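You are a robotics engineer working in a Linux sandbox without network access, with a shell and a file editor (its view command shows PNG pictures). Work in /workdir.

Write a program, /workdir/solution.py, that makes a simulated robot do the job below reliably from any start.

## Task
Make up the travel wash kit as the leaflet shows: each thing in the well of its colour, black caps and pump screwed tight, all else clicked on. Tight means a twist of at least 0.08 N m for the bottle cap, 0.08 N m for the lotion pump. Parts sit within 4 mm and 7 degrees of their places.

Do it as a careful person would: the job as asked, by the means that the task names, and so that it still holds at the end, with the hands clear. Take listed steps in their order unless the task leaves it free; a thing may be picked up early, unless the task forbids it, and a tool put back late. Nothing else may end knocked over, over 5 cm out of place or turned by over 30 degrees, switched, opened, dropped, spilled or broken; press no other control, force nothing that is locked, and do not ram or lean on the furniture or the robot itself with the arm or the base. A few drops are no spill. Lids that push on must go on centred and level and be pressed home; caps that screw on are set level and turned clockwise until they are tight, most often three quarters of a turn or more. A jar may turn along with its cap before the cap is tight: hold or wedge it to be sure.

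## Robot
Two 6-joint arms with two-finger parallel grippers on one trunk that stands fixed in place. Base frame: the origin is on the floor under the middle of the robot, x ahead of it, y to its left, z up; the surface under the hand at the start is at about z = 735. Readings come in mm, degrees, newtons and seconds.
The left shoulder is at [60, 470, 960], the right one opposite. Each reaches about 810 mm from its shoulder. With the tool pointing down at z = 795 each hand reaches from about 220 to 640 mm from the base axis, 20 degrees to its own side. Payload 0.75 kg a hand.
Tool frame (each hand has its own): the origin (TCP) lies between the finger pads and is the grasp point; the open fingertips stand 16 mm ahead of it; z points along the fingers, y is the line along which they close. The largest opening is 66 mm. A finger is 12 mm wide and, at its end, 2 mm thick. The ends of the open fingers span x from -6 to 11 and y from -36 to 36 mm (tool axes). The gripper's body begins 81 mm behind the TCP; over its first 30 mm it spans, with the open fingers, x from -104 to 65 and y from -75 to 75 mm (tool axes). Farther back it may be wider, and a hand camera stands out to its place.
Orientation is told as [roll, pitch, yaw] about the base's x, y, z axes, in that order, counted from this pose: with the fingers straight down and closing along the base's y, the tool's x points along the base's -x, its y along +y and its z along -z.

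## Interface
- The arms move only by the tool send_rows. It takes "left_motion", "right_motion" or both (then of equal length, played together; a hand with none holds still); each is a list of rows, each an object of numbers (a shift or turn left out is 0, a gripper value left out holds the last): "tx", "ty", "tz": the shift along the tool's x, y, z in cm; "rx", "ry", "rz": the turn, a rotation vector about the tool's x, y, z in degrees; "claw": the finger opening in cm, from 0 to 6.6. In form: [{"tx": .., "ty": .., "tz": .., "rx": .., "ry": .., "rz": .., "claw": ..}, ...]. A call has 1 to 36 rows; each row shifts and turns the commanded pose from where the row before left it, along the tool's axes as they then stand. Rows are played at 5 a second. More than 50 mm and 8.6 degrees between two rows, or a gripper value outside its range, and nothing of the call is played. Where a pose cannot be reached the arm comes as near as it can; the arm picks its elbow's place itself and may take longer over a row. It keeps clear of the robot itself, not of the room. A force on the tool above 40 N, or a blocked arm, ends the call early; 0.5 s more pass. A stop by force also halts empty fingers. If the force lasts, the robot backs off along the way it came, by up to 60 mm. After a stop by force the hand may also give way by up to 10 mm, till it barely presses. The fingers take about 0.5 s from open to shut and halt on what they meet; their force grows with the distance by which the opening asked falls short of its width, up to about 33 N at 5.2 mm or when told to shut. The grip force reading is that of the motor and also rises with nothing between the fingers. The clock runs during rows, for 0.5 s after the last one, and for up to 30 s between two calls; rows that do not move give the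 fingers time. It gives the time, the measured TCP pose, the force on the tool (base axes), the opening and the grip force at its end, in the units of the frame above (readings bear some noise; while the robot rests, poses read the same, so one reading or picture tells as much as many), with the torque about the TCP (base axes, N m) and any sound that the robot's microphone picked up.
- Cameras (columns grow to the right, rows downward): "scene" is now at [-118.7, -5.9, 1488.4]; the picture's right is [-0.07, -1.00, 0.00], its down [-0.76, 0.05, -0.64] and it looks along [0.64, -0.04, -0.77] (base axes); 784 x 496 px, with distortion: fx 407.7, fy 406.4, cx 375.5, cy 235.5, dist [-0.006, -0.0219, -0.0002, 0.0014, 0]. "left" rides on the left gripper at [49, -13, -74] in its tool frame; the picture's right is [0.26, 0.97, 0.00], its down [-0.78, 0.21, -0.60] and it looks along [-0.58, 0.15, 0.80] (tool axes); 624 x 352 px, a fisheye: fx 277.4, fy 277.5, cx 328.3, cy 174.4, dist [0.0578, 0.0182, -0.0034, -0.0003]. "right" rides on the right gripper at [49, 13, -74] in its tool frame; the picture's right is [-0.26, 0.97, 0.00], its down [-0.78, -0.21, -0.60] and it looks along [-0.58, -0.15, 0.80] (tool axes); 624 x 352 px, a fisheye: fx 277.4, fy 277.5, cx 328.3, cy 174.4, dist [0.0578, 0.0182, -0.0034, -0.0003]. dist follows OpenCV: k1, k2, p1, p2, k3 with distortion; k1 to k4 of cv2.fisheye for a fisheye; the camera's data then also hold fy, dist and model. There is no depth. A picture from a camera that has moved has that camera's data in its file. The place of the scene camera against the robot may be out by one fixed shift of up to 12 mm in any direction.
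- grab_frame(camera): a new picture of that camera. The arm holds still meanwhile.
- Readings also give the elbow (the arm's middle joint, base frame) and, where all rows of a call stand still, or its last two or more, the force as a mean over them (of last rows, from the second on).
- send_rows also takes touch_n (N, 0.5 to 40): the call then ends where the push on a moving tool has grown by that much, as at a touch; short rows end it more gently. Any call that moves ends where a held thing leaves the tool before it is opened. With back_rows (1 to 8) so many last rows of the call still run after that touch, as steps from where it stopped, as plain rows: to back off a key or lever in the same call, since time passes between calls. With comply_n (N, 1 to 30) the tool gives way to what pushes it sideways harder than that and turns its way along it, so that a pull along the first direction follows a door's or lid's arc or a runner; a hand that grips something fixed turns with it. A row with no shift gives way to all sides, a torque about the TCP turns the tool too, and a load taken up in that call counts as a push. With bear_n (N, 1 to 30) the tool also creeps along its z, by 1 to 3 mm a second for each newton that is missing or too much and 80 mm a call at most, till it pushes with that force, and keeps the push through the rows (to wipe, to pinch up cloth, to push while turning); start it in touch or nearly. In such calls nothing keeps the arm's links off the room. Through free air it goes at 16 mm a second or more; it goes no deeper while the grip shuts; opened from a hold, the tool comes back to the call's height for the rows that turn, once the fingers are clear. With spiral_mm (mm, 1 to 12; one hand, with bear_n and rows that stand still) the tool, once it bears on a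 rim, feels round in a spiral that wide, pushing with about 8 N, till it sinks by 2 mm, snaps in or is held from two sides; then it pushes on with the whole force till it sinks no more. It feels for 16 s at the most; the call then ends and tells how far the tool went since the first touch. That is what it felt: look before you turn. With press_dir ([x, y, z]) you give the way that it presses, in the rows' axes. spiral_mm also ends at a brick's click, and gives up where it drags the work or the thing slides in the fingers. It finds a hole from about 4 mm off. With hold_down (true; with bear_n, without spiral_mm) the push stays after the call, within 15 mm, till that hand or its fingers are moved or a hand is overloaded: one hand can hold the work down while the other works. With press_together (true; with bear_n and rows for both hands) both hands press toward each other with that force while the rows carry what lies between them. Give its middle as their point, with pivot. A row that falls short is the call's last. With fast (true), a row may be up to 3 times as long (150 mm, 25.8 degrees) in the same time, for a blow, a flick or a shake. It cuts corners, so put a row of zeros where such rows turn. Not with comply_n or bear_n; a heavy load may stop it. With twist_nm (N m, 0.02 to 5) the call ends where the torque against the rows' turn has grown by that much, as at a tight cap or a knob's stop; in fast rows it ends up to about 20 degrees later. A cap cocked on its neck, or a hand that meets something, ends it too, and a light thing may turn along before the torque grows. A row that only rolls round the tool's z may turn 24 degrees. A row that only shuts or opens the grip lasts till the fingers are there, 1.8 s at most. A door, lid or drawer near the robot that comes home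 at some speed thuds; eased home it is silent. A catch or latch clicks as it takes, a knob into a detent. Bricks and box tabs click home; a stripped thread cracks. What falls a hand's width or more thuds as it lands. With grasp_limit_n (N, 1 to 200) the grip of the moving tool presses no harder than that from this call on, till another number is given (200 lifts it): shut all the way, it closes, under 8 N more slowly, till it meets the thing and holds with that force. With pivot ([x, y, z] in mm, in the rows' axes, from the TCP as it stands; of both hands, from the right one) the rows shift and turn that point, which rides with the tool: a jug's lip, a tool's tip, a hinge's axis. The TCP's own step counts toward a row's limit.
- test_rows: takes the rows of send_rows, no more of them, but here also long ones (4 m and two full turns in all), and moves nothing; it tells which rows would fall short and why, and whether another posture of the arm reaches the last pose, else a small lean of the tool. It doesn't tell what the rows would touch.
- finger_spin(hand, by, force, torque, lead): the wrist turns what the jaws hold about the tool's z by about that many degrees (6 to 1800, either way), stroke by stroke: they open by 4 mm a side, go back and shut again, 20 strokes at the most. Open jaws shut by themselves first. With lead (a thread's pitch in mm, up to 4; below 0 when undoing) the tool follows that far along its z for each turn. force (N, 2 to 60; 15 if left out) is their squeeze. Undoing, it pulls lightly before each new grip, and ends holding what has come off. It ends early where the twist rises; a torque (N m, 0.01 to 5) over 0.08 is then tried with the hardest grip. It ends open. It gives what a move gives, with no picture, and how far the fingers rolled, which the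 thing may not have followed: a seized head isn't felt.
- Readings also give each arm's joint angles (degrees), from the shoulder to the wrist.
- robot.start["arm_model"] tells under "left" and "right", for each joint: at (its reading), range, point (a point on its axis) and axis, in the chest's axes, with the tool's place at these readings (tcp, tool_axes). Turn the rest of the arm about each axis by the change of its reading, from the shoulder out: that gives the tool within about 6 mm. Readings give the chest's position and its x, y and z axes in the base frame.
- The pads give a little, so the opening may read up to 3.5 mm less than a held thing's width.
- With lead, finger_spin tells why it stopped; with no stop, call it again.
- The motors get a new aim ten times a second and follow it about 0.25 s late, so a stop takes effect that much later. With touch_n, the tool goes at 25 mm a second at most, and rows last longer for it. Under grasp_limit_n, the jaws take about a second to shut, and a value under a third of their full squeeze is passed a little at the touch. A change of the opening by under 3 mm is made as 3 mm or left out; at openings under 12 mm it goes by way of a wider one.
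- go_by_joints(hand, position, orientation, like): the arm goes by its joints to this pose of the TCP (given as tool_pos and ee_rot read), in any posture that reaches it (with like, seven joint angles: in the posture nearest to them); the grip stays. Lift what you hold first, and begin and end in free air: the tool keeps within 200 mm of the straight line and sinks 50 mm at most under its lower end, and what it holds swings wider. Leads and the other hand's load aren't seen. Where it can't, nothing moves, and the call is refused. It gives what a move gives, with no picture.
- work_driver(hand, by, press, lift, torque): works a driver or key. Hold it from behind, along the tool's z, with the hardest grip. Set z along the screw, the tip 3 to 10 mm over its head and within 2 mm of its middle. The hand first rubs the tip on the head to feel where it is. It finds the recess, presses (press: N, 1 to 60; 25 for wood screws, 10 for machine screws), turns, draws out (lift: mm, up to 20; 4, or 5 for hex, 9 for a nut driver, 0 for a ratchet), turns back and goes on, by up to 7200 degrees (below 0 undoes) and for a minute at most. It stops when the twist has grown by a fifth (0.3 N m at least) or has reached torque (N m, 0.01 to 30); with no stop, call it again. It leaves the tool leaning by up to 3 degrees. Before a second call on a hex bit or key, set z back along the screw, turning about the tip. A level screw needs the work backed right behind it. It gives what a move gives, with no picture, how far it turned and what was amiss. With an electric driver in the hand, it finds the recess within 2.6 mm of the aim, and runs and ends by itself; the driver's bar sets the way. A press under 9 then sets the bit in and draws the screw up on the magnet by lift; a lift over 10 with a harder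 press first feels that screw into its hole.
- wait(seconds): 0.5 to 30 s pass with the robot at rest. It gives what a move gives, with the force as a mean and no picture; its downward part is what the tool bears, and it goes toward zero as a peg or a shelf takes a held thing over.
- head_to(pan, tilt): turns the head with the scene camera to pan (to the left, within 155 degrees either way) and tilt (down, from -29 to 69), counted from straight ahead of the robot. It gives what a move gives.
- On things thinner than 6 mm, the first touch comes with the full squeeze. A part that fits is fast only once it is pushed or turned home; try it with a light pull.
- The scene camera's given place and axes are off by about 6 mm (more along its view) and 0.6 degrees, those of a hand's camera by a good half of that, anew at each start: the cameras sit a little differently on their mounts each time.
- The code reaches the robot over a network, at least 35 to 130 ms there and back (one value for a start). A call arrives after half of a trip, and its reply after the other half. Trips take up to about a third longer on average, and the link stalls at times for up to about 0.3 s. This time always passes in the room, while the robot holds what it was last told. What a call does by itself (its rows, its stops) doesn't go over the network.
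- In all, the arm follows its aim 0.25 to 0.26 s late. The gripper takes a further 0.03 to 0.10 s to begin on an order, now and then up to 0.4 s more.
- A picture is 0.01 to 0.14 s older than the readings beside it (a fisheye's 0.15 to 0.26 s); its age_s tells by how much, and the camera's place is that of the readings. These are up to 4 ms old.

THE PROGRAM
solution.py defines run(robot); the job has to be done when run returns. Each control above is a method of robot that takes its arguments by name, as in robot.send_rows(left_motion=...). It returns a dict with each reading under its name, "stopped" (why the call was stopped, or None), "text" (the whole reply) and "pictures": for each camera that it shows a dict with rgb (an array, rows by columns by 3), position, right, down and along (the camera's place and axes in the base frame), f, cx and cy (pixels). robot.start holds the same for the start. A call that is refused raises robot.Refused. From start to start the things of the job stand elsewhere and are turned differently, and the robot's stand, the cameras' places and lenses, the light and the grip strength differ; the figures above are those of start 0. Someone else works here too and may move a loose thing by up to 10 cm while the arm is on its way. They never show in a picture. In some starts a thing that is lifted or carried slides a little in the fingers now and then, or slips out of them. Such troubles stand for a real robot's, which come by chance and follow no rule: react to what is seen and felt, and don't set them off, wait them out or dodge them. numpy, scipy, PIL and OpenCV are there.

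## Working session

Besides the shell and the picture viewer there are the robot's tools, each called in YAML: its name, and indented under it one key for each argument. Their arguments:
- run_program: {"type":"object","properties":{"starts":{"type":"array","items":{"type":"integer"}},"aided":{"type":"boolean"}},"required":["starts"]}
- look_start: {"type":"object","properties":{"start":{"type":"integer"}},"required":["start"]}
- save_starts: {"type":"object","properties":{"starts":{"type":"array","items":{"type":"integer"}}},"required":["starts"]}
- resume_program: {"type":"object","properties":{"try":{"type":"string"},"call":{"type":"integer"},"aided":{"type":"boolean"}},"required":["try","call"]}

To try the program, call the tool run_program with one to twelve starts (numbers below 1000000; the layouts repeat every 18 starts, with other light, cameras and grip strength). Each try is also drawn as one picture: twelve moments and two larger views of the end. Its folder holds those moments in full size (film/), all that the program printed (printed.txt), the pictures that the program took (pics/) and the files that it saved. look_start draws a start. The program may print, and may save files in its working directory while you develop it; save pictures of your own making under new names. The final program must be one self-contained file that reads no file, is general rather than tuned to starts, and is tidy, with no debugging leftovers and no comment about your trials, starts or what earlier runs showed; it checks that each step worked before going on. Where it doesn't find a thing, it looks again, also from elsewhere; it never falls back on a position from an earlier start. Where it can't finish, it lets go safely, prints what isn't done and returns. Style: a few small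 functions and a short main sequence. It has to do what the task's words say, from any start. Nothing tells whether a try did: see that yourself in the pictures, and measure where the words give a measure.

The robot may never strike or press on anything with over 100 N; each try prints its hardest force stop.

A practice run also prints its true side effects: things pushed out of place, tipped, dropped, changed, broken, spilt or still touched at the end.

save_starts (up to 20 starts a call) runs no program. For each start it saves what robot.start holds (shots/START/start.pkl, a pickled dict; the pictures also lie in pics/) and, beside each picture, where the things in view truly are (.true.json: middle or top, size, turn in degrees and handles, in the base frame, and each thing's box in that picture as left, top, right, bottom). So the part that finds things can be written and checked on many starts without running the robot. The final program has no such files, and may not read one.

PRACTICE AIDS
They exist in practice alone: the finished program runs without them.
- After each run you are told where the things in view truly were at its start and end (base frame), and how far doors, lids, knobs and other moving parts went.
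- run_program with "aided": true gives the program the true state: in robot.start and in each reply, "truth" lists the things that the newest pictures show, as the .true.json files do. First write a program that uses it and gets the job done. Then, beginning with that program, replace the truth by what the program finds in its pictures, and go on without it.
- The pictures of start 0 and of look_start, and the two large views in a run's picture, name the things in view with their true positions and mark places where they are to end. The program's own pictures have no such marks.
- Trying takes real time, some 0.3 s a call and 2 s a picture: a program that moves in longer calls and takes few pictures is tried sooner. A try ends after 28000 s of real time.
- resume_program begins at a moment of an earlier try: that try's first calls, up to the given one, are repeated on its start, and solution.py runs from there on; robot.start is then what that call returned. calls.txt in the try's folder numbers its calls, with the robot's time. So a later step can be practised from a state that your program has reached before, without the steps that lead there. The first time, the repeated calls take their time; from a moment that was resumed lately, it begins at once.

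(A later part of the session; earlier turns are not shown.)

```bash
cd /workdir && cat src/l_skills.py dev/x0.py dev/x6.py dev/build.py dev/pr.sh dev/om.py
```

```text
# ---------------------------------------------------------------- taking and putting

PITCH, TIGHT = 3.0, 0.12  # of the threads; the twist in N m, beyond the joints' friction, at which a stroke ends


def table_spread(thing):
    """Spreads for a fit of a loose thing, which stays as level as it is."""
    if thing.lies:
        return (6, 6, 6, 5, 5, 0)
    if thing.shape is HEAD:
        return (10, 10, 1.5, 2, 2, 15)
    return (10, 10, 1.5, 0.3, 0.3, 8 * thing.square)


def side_view(arm, tool, obstacles):
    """Joint angles for a look from beside the way in to tool."""
    poses = [shifted(tool @ pose([0, aside, -65]), up * Z) for aside in (45, -45, 0) for up in (10, 30)]
    costs = [posture_cost(arm.side, [T]) + room_cost([T], 66, obstacles) + 0.5 * k for k, T in enumerate(poses)]
    return backward(arm.side, poses[np.argmin(costs)])


def shut(arm, thing):
    arm.send([{"claw": 0.0}, {}, {}], grasp_limit_n=200)
    if abs(arm.width - thing.width + 1.5) > 4:
        raise Trouble("the fingers did not close on it")


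class Hold:
    """A thing in the fingers of an arm, which have centred it and lined it up with their faces."""

    def __init__(self, bench, thing, arm):
        self.bench, self.thing, self.arm = bench, thing, arm
        found = inverse(arm.tool) @ thing.T
        axis = unit(found[:3, 2] * [1, 0, 1])
        self.pinch = pose(FINGERTIP, np.column_stack([np.cross(Y, axis), Y, axis]))
        spin = heading(self.pinch[:3, :3].T @ found[:3, 0])
        height = apply(inverse(found), FINGERTIP)[2]
        origin = apply(found, height * Z) * [1, 0, 1] - height * axis
        self.held = self.first = spun(pose(origin, self.pinch[:3, :3]), 90 * round(spin / 90) if thing.square else spin)

    def check(self, view, spread=(0.4, 0.4, 2, 0.4, 2, 0.3)):
        """Finds how the thing lies in the fingers now."""
        tool = self.arm.tool
        self.thing.T = tool @ self.held
        if not self.bench.see(self.thing, [view], tool @ self.first, spread, (8, 6, 4, 3, 2), tool @ self.pinch):
            raise Trouble("it slipped in the fingers")
        self.held = inverse(tool) @ self.thing.T

    def tool_for(self, T):
        return T @ inverse(self.held)

    def travel(self, tool):
        load = apply(self.held, self.thing.shape.hull())
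        travel(self.arm, backward(self.arm.side, tool), self.bench.obstacles(self.thing), load)

    def let_go(self):
        self.thing.T = self.arm.tool @ self.held
        withdraw(self.arm, self.thing)


def withdraw(arm, thing):
    arm.send([{"claw": opening(thing) / 10}, {}])
    arm.move(backed(arm.tool, 45), 10, rest=2)


def take(bench, thing, arm, hand):
    """Grips the thing with the tool at the pose hand in its frame, and lifts it."""
    prior, views = thing.T, []
    travel(arm, side_view(arm, prior @ hand, bench.obstacles()), bench.obstacles(), width=opening(thing))
    for back in (45, 14, 0):
        views.append(arm.look())
        if not bench.see(thing, views, prior, table_spread(thing), (14, 10, 8, 6, 4, 3, 2) if back > 20 else (6, 4, 3, 2)):
            raise Trouble("it is not where it was")
        tool = thing.T @ hand
        if back > 20:
            arm.move(backed(tool, back + 10))
        arm.glide(backed(tool, back), tool[:3, 2], 7)
    shut(arm, thing)
    show(arm, "   gripped", tool)  #DBG
    hold = Hold(bench, thing, arm)
    arm.move(shifted(arm.tool, 50 * Z), 8, rest=2)
    hold.check(arm.look(), (0.7, 0.5, 0.7, 0.4, 2, 0.3))
    hold.first = hold.held
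    return hold


def set_down(hold, goal):
    """Puts the held thing on the table."""
    arm, tool = hold.arm, hold.tool_for(goal)
    hold.travel(shifted(tool, 35 * Z))
    hold.check(arm.look())
    tool = hold.tool_for(goal)
    for height in (18, 8):
        arm.glide(shifted(tool, height * Z), -Z)
    arm.advance(shifted(tool, -3 * Z), -Z, 2.5)
    show(arm, "   put", tool)  #DBG
    hold.let_go()
    hold.thing.T = pose([*hold.thing.T[:2, 3], goal[2, 3]], goal[:3, :3])


def lower(hold, goal):
    """Lets the held thing into its seat; where it lands on a rim, it is lifted and tried again."""
    bench, thing, arm = hold.bench, hold.thing, hold.arm
    spin, target = heading((inverse(bench.seat(thing)) @ goal)[:3, 0]), hold.tool_for(goal)
    slant, lead = arm.slant(target), bench.entry(thing) - thing.meets

    def above(height):
        return shifted(target, (thing.meets + height) * Z + min(height, 16) * (slant - Z))

    hold.travel(above(max(lead + 22, 30)))
    heights = [lead + 10, lead + 3] if lead > 12 else []
    for farther in (0, 0, 1.2, -1.2, 0, 2.4, -2.4):
        for height in heights + [15, 9, 5.5, 2.5]:
            if height > 8:
                view = arm.look()
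                hold.check(view)
                bench.see_caddy(view)
                if thing.base:
                    bench.see_stack(thing.base, view)
                target = hold.tool_for(spun(bench.seat(thing), spin))
                target = shifted(target, farther * unit((thing.T[:3, 3] - view.eye) * [1, 1, 0]))
            arm.glide(above(height), -slant)
        for height in (*np.arange(thing.meets - 5, thing.rests, -7), thing.rests - 3):
            arm.advance(shifted(target, height * Z), -slant, 2.5)
            show(arm, f"   down {height:.0f}", target)  #DBG
            if arm.tool[2, 3] - target[2, 3] > height + 3:
                break
        if arm.tool[2, 3] - target[2, 3] < thing.rests + 2:
            return target
        snap(arm, "blocked")  #DBG
        arm.move(above(24), 6, rest=2)
        heights = []
    raise Trouble("it does not go into its seat")


def press(arm, target, forces):
    """Pushes straight down, harder each time, until something snaps; returns whether it did."""
    for force in forces:
        arm.push = -force * Z
        arm.advance(pose([*target[:2, 3], arm.tool[2, 3] - 1], target[:3, :3]), -arm.slant(target), rest=2)
        show(arm, f"   press {force}", target)  #DBG
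        arm.drift[:2] += 0.7 * (arm.tool - target)[:2, 3]
        if snapped := any(word in arm.reply["text"] for word in ("snap", "click")):
            break
    arm.push = np.zeros(3)
    arm.advance(pose([*target[:2, 3], arm.tool[2, 3]], target[:3, :3]), -arm.slant(target))
    show(arm, "   eased", target)  #DBG
    return snapped


def screw(bench, thing):
    """Turns the thing clockwise, stroke by stroke, until two strokes in a row end at the twist TIGHT.

    The hand bears down meanwhile, so that the caddy stays where it is.
    """
    grip, first, last = plan_strokes(bench, thing)
    arm, hand, turned, stops = grip.arm, grip.hand(thing), 0.0, 0

    def tool_at(spin, turned):
        height = max(thing.rests - PITCH * turned / 360, 0)
        return spun(pose(bench.seat(thing)[:3, 3] + height * Z), spin) @ hand

    def swing(start, end, step, turning=0, **options):
        path = [arm.q]
        for spin in np.linspace(start, end, int(abs(end - start) / step) + 2)[1:]:
            path.append(backward(arm.side, tool_at(spin, turned + turning * (start - spin)), path[-1]))
        return arm.follow(path[1:], **options)

    bench.clear_way(arm)
    travel(arm, backward(arm.side, backed(tool_at(first, 0), 45)), bench.obstacles(), width=opening(thing))
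    for back in (25, 10, 0):
        if back:
            view = arm.look()
            bench.see_caddy(view)
            bench.see_stack(thing.base, view)
        arm.glide(backed(tool_at(first, 0), back), tool_at(first, 0)[:3, 2], 7)
    while turned < 1500:
        shut(arm, thing)
        show(arm, "   shut", tool_at(first, turned))  #DBG
        arm.push = -8 * Z
        arm.follow([arm.q])
        stopped = swing(first, last, 5, 1, twist_nm=TIGHT)
        stroke = (first - heading((arm.tool @ inverse(hand))[:3, 0]) + 90) % 360 - 90
        turned, stops = turned + stroke, stops + 1 if stopped else 0
        show(arm, f"   stroke {stroke:.0f} {turned:.0f}", tool_at(first - stroke, turned)); tr(bench, thing.name, thing.base.name, "caddy")  #DBG
        arm.push = np.zeros(3)
        arm.follow([arm.q], rest=0)
        if stops == 2:
            break
        arm.send([{"claw": opening(thing) / 10}])
        swing(first - stroke, first, 7)
        for _ in range(3):
            miss = (arm.tool - tool_at(first, turned))[:3, 3]
            arm.drift += 0.7 * miss
            if np.linalg.norm(miss) < 1.8:
                break
            arm.send(arm.rows_to(backward(arm.side, tool_at(first, turned), arm.q)) + [{}])
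    withdraw(arm, thing)
    return stops == 2
import pickle, time
np.set_printoptions(precision=2, suppress=True, linewidth=220)
LOG=[]
def true_world(truth):
    things=kit(); used=set()
    for th in things:
        for i,t in enumerate(truth):
            if t['name']==th.name and i not in used:
                used.add(i); c=np.array(t['centre'])
                if t['tilt']>45: th.T=pose(c,turn(Z,t['yaw'])@turn(Y,90))@pose(-Z*(th.shape.low+th.shape.high)/2)
                else: th.T=pose([c[0],c[1],TABLE_Z],turn(Z,t['yaw']))
                break
    t=[t for t in truth if 'caddy' in t['name']][0]
    C=pose(np.array(t['centre'])+[0,0,16],turn(Z,t['yaw']))
    caddy=Thing('caddy',box(115,65,-32,0),T=C)
    leaflet=Thing('leaflet',Solid((0,260,.5,60,60),(330,260,.5,5,125)),T=C@pose([0,70,-32]))
    return things,caddy,leaflet
def show(arm,tag,target=None):
    r=arm.reply; s=arm.side; T=arm.tool
    aimq=backward(s,arm.aim,arm.read)
    txt=[l for l in r['text'].split('\n') if any(w in l.lower() for w in ('sound','click','heard','felt','went','stop','thud','crack'))]
    print(tag,'t',r['time'],'p',T[:3,3],*(('err',T[:3,3]-target[:3,3],to_rotvec(T[:3,:3]@target[:3,:3].T)) if target is not None else ()),'F',np.array(r.get(s+'_mean force',r[s+'_contact_force'])),'M',np.array(r[s+'_moment']),'w',arm.width,r[s+'_grip_force'],r['stopped'] or '')
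    LOG.append((tag,dict(side=s,read=arm.read.copy(),q=arm.q,aim=arm.aim.copy(),aimq=aimq,target=target,way=arm.way.copy(),r={k:v for k,v in r.items() if k not in('truth','pictures')})))
def dump(): pickle.dump(SENT,open('sent.pkl','wb')); pickle.dump(LOG,open('log.pkl','wb')); pickle.dump((VIEWS,DRAWN),open('views.pkl','wb'))
NPIC=[0]
def draw(view,thing,T):
    E=placed(T,thing.shape.outline(apply(inverse(T),view.eye))); im=cv2.resize(np.clip((view.rgb[...,::-1]/255)**.75*255,0,255).astype(np.uint8),None,fx=2,fy=2,interpolation=cv2.INTER_CUBIC)
    uv=view.pixels(E[:,0])*2+.5
    for u in uv: cv2.circle(im,(int(u[0]*16),int(u[1]*16)),10,(255,0,0),-1,cv2.LINE_AA,4)
    c=np.clip(uv.mean(0),[250,220],[998,484]).astype(int) if len(uv) else np.array([624,352])
    im=im[c[1]-220:c[1]+220,c[0]-250:c[0]+250][::-1,::-1].copy(); cv2.putText(im,f'{NPIC[0]} {thing.name}',(4,16),0,.55,(0,255,255),1)
    cv2.imwrite(f'o{NPIC[0]:03d}.jpg',im); DRAWN.append((len(VIEWS)-1,thing.name,T)); print('        ^o',NPIC[0]); NPIC[0]+=1
DRAWN=[]
class Counted:
    def __init__(s,robot,n=0): s.robot=robot; s.start=robot.start; s.Refused=robot.Refused; s.n=n; s.truth=None
    def __getattr__(s,k):
        f=getattr(s.robot,k)
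        def g(**kw):
            s.n+=1; r=f(**kw); s.truth=r.get('truth',s.truth)
            if k!='grab_frame':
                for l in r['text'].split('\n'):
                    if not any(l.startswith(w) for w in ('left_','right_','time','chest','head pan','Truly','truly')) and l.strip() and 'joints allow' not in l: print('      TEXT',s.n,l[:260])
            return r
        return g
def save(bench,tag):
    st=dict(n=bench.robot.n,arms=[{k:v for k,v in a.__dict__.items() if k not in('robot','reply')} for a in bench.arms],things=[{k:v for k,v in t.__dict__.items() if k in('T','done')} for t in [bench.caddy]+bench.things],fix=[(t.name,t.shape.rings,t.T) for t in bench.fixtures])
    pickle.dump(st,open(f'ck{bench.robot.n}.pkl','wb')); print('CHECKPOINT',bench.robot.n,tag,'t',bench.arms[0].reply['time'],bench.arms[1].reply['time'])
def load(robot,path):
    st=pickle.load(open('/workdir/runs/'+path+'.pkl','rb')); b=Bench.__new__(Bench); b.robot=Counted(robot,st['n']); b.arms=[]
    for d in st['arms']:
        a=Arm.__new__(Arm); a.__dict__.update(d); a.robot=b.robot; a.reply=robot.start; b.arms.append(a)
    b.caddy=Thing("caddy", box(*CADDY_HALF, -CADDY_HEIGHT, 0)); b.things=kit(); b.fixtures=[Thing(n,Solid(*r),T=T) for n,r,T in st['fix']]
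    if len(st['things'])==17: st['things'].insert(16,{})
    for t,d in zip([b.caddy]+b.things,st['things']): t.__dict__.update(d)
    return b
def aided_start(robot):
    b=Bench(Counted(robot)); b.things,b.caddy,leaflet=true_world(robot.start['truth']); b.fixtures=[leaflet]
    for a in b.arms: park(a,b.obstacles())
    C=calibrate(b.arms,b.caddy.T,b.obstacles()); D=C@inverse(b.caddy.T)
    for t in b.obstacles(*FURNITURE): t.T=D@t.T
    return b
def tell(b,name):
    b.robot.grab_frame(camera='scene'); print('   TRUTH',[(t['name'],t['centre'],t['yaw'],t['tilt'],*([t['size']] if 'brush' in t['name'] else [])) for t in b.robot.truth if name in t['name'] or 'caddy' in t['name']])
def fetch(b,th):
    while True:
        a,hand,goal,final=plan_carry(b,th); b.clear_way(a)
        h=take(b,th,a,hand)
        if final: return h,goal
        set_down(h,goal)
def do(b,th):
    save(b,th.name); h,goal=fetch(b,th); a=h.arm
    target=lower(h,goal); snap(a,'in')
    if th.fixing=='click': print('snapped',press(a,target,range(6,27,4)))
    h.let_go()
    if th.fixing=='screw':
        save(b,'screw'); print('tight',screw(b,th)); a=[x for x in b.arms if abs(x.q-PARKED[x.side]).max()>10][0]; th.T=b.seat(th)
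    th.done=True
    v=a.look(); b.see_caddy(v); b.see_stack(th,v); tell(b,th.name)
VIEWS=[]
_look=Arm.look
def look(self):
    v=_look(self); w=copy.copy(v); w.rgb=np.clip(v.rgb+.5,0,255).astype(np.uint8); w.clear=v.clear.astype(np.uint8); w.n=NPIC[0]; w.side=self.side; VIEWS.append(w.__dict__); return v
Arm.look=look
def snap(a,tag=''):
    v=a.look(); im=cv2.resize(np.clip((v.rgb[...,::-1]/255)**.75*255,0,255).astype(np.uint8),None,fx=2,fy=2,interpolation=cv2.INTER_CUBIC)
    c=np.clip(v.pixels(apply(a.tool,FINGERTIP))*2,[250,220],[998,484]).astype(int)
    im=im[c[1]-220:c[1]+220,c[0]-250:c[0]+250][::-1,::-1].copy(); cv2.putText(im,f'{NPIC[0]} {tag}',(4,16),0,.55,(0,255,255),1)
    cv2.imwrite(f'o{NPIC[0]:03d}.jpg',im); print('      #o',NPIC[0],tag); NPIC[0]+=1; return v

SENT=[]
_send=Arm.send
def send(self,rows,**o):
    r=_send(self,rows,**o); SENT.append((self.side,'send',self.read.copy(),backward(self.side,self.aim,self.read),self.way.copy(),self.push.copy(),self.width,len(rows))); return r
Arm.send=send
_anchor=Arm.anchor
def anchor(self):
    _anchor(self); SENT.append((self.side,'anchor',self.read.copy(),backward(self.side,self.aim,self.read),self.way.copy(),self.push.copy(),self.width,0))
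Arm.anchor=anchor
def tr(b,*names):
    print('   TRUTH',*[f"{t['name'][:12]} {t['centre']} y{t['yaw']} t{t['tilt']};" for t in b.robot.truth if any(n in t['name'] for n in names) and t['centre'][2]>750])
def run(robot):
    b=load(robot,'013_start0/ck222')
    b.things[15].T=pose([484,-323,788],turn(Z,-90)); b.things[16].T=pose([372,-259,746],turn(Z,18)@turn(Y,90))
    b.fixtures.append(Thing('stand',STAND,T=b.things[15].T@inverse(HEAD_IN_STAND)))
    try:
        for th in b.things[5:]: do(b,th)
        save(b,'end')
    finally: dump()
import glob,sys
parts=[open(f).read().rstrip('\n') for f in sorted(glob.glob('/workdir/src/*.py'))]+[open('/workdir/dev/'+f+'.py').read() for f in sys.argv[1:] if f!='final']
s='\n\n\n'.join(parts)+'\n'
if 'final' in sys.argv: s=''.join(l for l in s.splitlines(True) if '#DBG' not in l)
compile(s,'solution.py','exec'); open('/workdir/solution.py','w').write(s); print(len(s.splitlines()),'lines')
#!/bin/bash
# usage: pr.sh RUN [grep -v pattern]
python3 - "$@" <<'P'
import sys,glob,re
t=open(glob.glob(f'/workdir/runs/{sys.argv[1]}*')[0]+'/printed.txt').read()
t=re.sub(r'\n\s+\^o (\d+)',r' o\1',t); t=re.sub(r'\[\s+','[',t); t=re.sub(r'(?<=\S)  +',' ',t); t=re.sub(r' \]',']',t)
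for l in t.split('\n'):
    if len(sys.argv)>2 and re.search(sys.argv[2],l): continue
    print(l[:260])
P
import sys,glob; sys.path.insert(0,'/workdir/dev')
from mont import mont
import cv2
run=glob.glob(f'/workdir/runs/{sys.argv[1]}*')[0]
ns=[]
for a in sys.argv[4:]:
    ns+=list(range(int(a.split('-')[0]),int(a.split('-')[-1])+1))
mont([cv2.imread(f'{run}/o{n:03d}.jpg') for n in ns],'/workdir/tmp/m.png',float(sys.argv[2]),int(sys.argv[3]),flip=False)
```

View /workdir/start0/pics/000_scene.png

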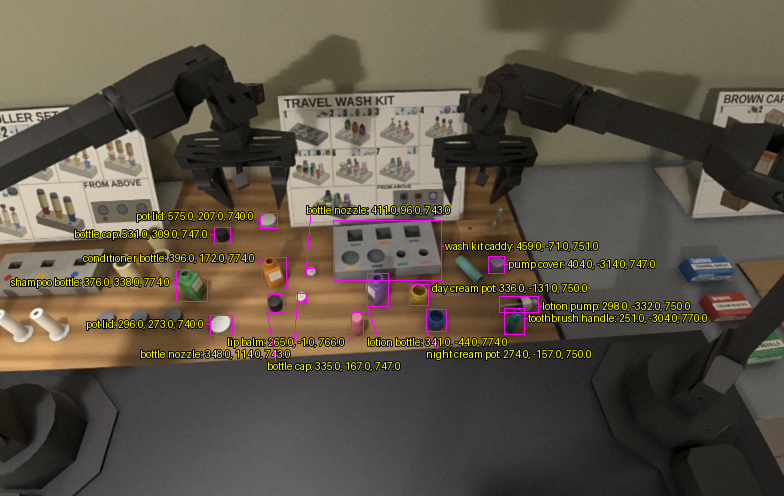

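```bash
cd /workdir && sed -i 's/pose(\[372,-259,746\],turn(Z,18)@turn(Y,90))/pose([367,-268,746],turn(Z,29.4)@turn(Y,90))/' dev/x6.py && cat dev/x6.py && python3 dev/build.py x0 x6
```

```text
def run(robot):
    b=load(robot,'013_start0/ck222')
    b.things[15].T=pose([484,-323,788],turn(Z,-90)); b.things[16].T=pose([367,-268,746],turn(Z,29.4)@turn(Y,90))
    b.fixtures.append(Thing('stand',STAND,T=b.things[15].T@inverse(HEAD_IN_STAND)))
    try:
        for th in b.things[5:]: do(b,th)
        save(b,'end')
    finally: dump()
1346 lines
```

resume_program:
  try: "013_start0"
  call: 222
  aided: true

```text
start 0: the program crashed; ended at 1206 s after 451 calls; force stops 0; side effects: none; picture: runs/019_start0/film.png
truly, at the start (base frame, mm): wash kit caddy middle [459.0, -71.0, 751.0], turned -89.0 degrees; shampoo bottle middle [376.0, 338.0, 774.0], turned 157.0 degrees; conditioner bottle middle [396.0, 172.0, 774.0], turned -65.0 degrees; lotion bottle middle [341.0, -44.0, 774.0], turned -143.0 degrees; day cream pot middle [336.0, -131.0, 750.0], turned 9.0 degrees; night cream pot middle [274.0, -157.0, 750.0], turned 88.0 degrees; toothbrush handle middle [251.0, -304.0, 770.0], turned -58.0 degrees; lip balm middle [265.0, -1.0, 766.0], turned 93.0 degrees; bottle nozzle middle [348.0, 114.0, 743.0], turned -118.0 degrees; bottle cap middle [531.0, 309.0, 747.0], turned 20.0 degrees; bottle nozzle middle [411.0, 96.0, 743.0], turned 122.0 degrees; bottle cap middle [335.0, 167.0, 747.0], turned -128.0 degrees; pot lid middle [296.0, 273.0, 740.0], turned 49.0 degrees; pot lid middle [575.0, 207.0, 740.0], turned 82.0 degrees; lotion pump middle [298.0, -332.0, 750.0], turned -87.0 degrees; pump cover middle [404.0, -314.0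, 747.0], turned -77.0 degrees
truly, at the end (base frame, mm): wash kit caddy middle [460.0, -59.0, 751.0], turned -96.0 degrees; shampoo bottle middle [501.0, 3.0, 780.0], turned 81.0 degrees; conditioner bottle middle [494.0, -63.0, 780.0], turned -96.0 degrees; lotion bottle middle [487.0, -128.0, 780.0], turned -96.0 degrees; day cream pot middle [357.0, -83.0, 750.0], turned 7.0 degrees; night cream pot middle [274.0, -157.0, 750.0], turned 88.0 degrees; toothbrush handle middle [251.0, -304.0, 770.0], turned -58.0 degrees; lip balm middle [265.0, -1.0, 766.0], turned 93.0 degrees; bottle cap middle [501.0, 3.0, 820.0], turned -173.0 degrees; bottle nozzle middle [494.0, -63.0, 820.0], turned 94.0 degrees; bottle cap middle [494.0, -63.0, 820.0], turned 15.0 degrees; pot lid middle [296.0, 273.0, 740.0], turned 49.0 degrees; pot lid middle [575.0, 207.0, 740.0], turned 82.0 degrees; lotion pump middle [487.0, -128.0, 803.0], turned -36.0 degrees; pump cover middle [487.0, -128.0, 836.0], turned -72.0 degrees; toothbrush head middle [480.0, -323.0, 809.0], turned -90.0 degrees
6   0.1   0.15] 0.89 42 grow -0.31
        ^o 97
      see lotion pump [-0.05 -0.14  0.01] [ 0.45  1.22 -0.01] 0.89 57 grow 0.33
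        ^o 98
      glide miss [ 0.66 -0.17 -0.52] drift [ 0.82 -1.51 -2.21] [-1.  1.  1.  1. -1. -1.]
      glide miss [0.12 0.05 1.2 ] drift [ 0.9  -1.47 -1.37] [-1.  1.  1.  1. -1. -1.]
      glide miss [-0.1   0.13  1.1 ] drift [ 0.83 -1.38 -0.6 ] [-1.  1.  1.  1. -1. -1.]
   down 1 t 1187.2 p [ 493.65 -127.63  853.21] err [-0.96 -0.13  1.3 ] [ 0.19 -0.13  0.  ] F [0.1 0.2 3.8] M [-0.22  0.19 -0.01] w 29.2 33.0 
      #o 99 in
      TEXT 662 heard: snap
   press 6 t 1189.9 p [ 494.35 -128.12  850.59] err [-0.25 -0.62 -1.31] [ 0.05 -0.11 -0.11] F [-1.61 -1.44 16.37] M [ 0.02 -0.03  0.02] w 29.2 33.6 
   eased t 1192.1 p [ 494.36 -128.03  850.58] err [-0.25 -0.53 -1.32] [0.06 0.02 0.  ] F [ 1.8 -0.1  6.4] M [-0.28  0.35 -0.04] w 29.2 33.3 
snapped True
      caddy [-0.53  0.28 -0.3 ] [-0.03 -0.02  0.03] 0.97 184
      see lotion bottle [ 0.71 -0.17 -0.01] [-0.62 -0.03 -0.01] 0.91 42 grow -0.57
        ^o 100
      see lotion pump [ 0.08 -0.14  0.  ] [-0.03  0.04 -0.  ] 0.9 18 grow 0.01
        ^o 101
      see pump cover [-0.04 -0.27 -0.08] [ 0.54 -0.32  0.  ] 0.75 66 grow -0.68
        ^o 102
   TRUTH [('wash kit caddy', [460.0, -59.0, 751.0], -96.0, 0), ('pump cover', [487.0, -128.0, 836.0], -72.0, 0)]
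CHECKPOINT 667 day cream pot t 827.2 1196.7
  plan day cream pot 1.6 right 20 0 21 36 [444.95  23.46 751.  ] True
   travel right share 0.15 spare 13.8 needed 25.0 rows 13
      see day cream pot [ 1.37  0.5  -1.79] [-0.02 -0.24  0.  ] 0.93 123 grow 0.18
        ^o 103
      glide miss [-0.54 -0.83 -0.11] drift [-0.38 -0.58 -0.08] [-1.  1. -1. -1. -1.  1.]
      see day cream pot [ 1.46  0.37 -2.18] [-0.04 -0.26 -0.  ] 0.53 140 grow 0.19
        ^o 104
Traceback (most recent call last):
  File "solution.py", line 1343, in run
    for th in b.things[5:]: do(b,th)
                            ~~^^^^^^
  File "solution.py", line 1305, in do
    save(b,th.name); h,goal=fetch(b,th); a=h.arm
                            ~~~~~^^^^^^
  File "solution.py", line 1301, in fetch
    h=take(b,th,a,hand)
  File "solution.py", line 1106, in take
    raise Trouble("it is not where it was")
<run_path>.Trouble: it is not where it was
```

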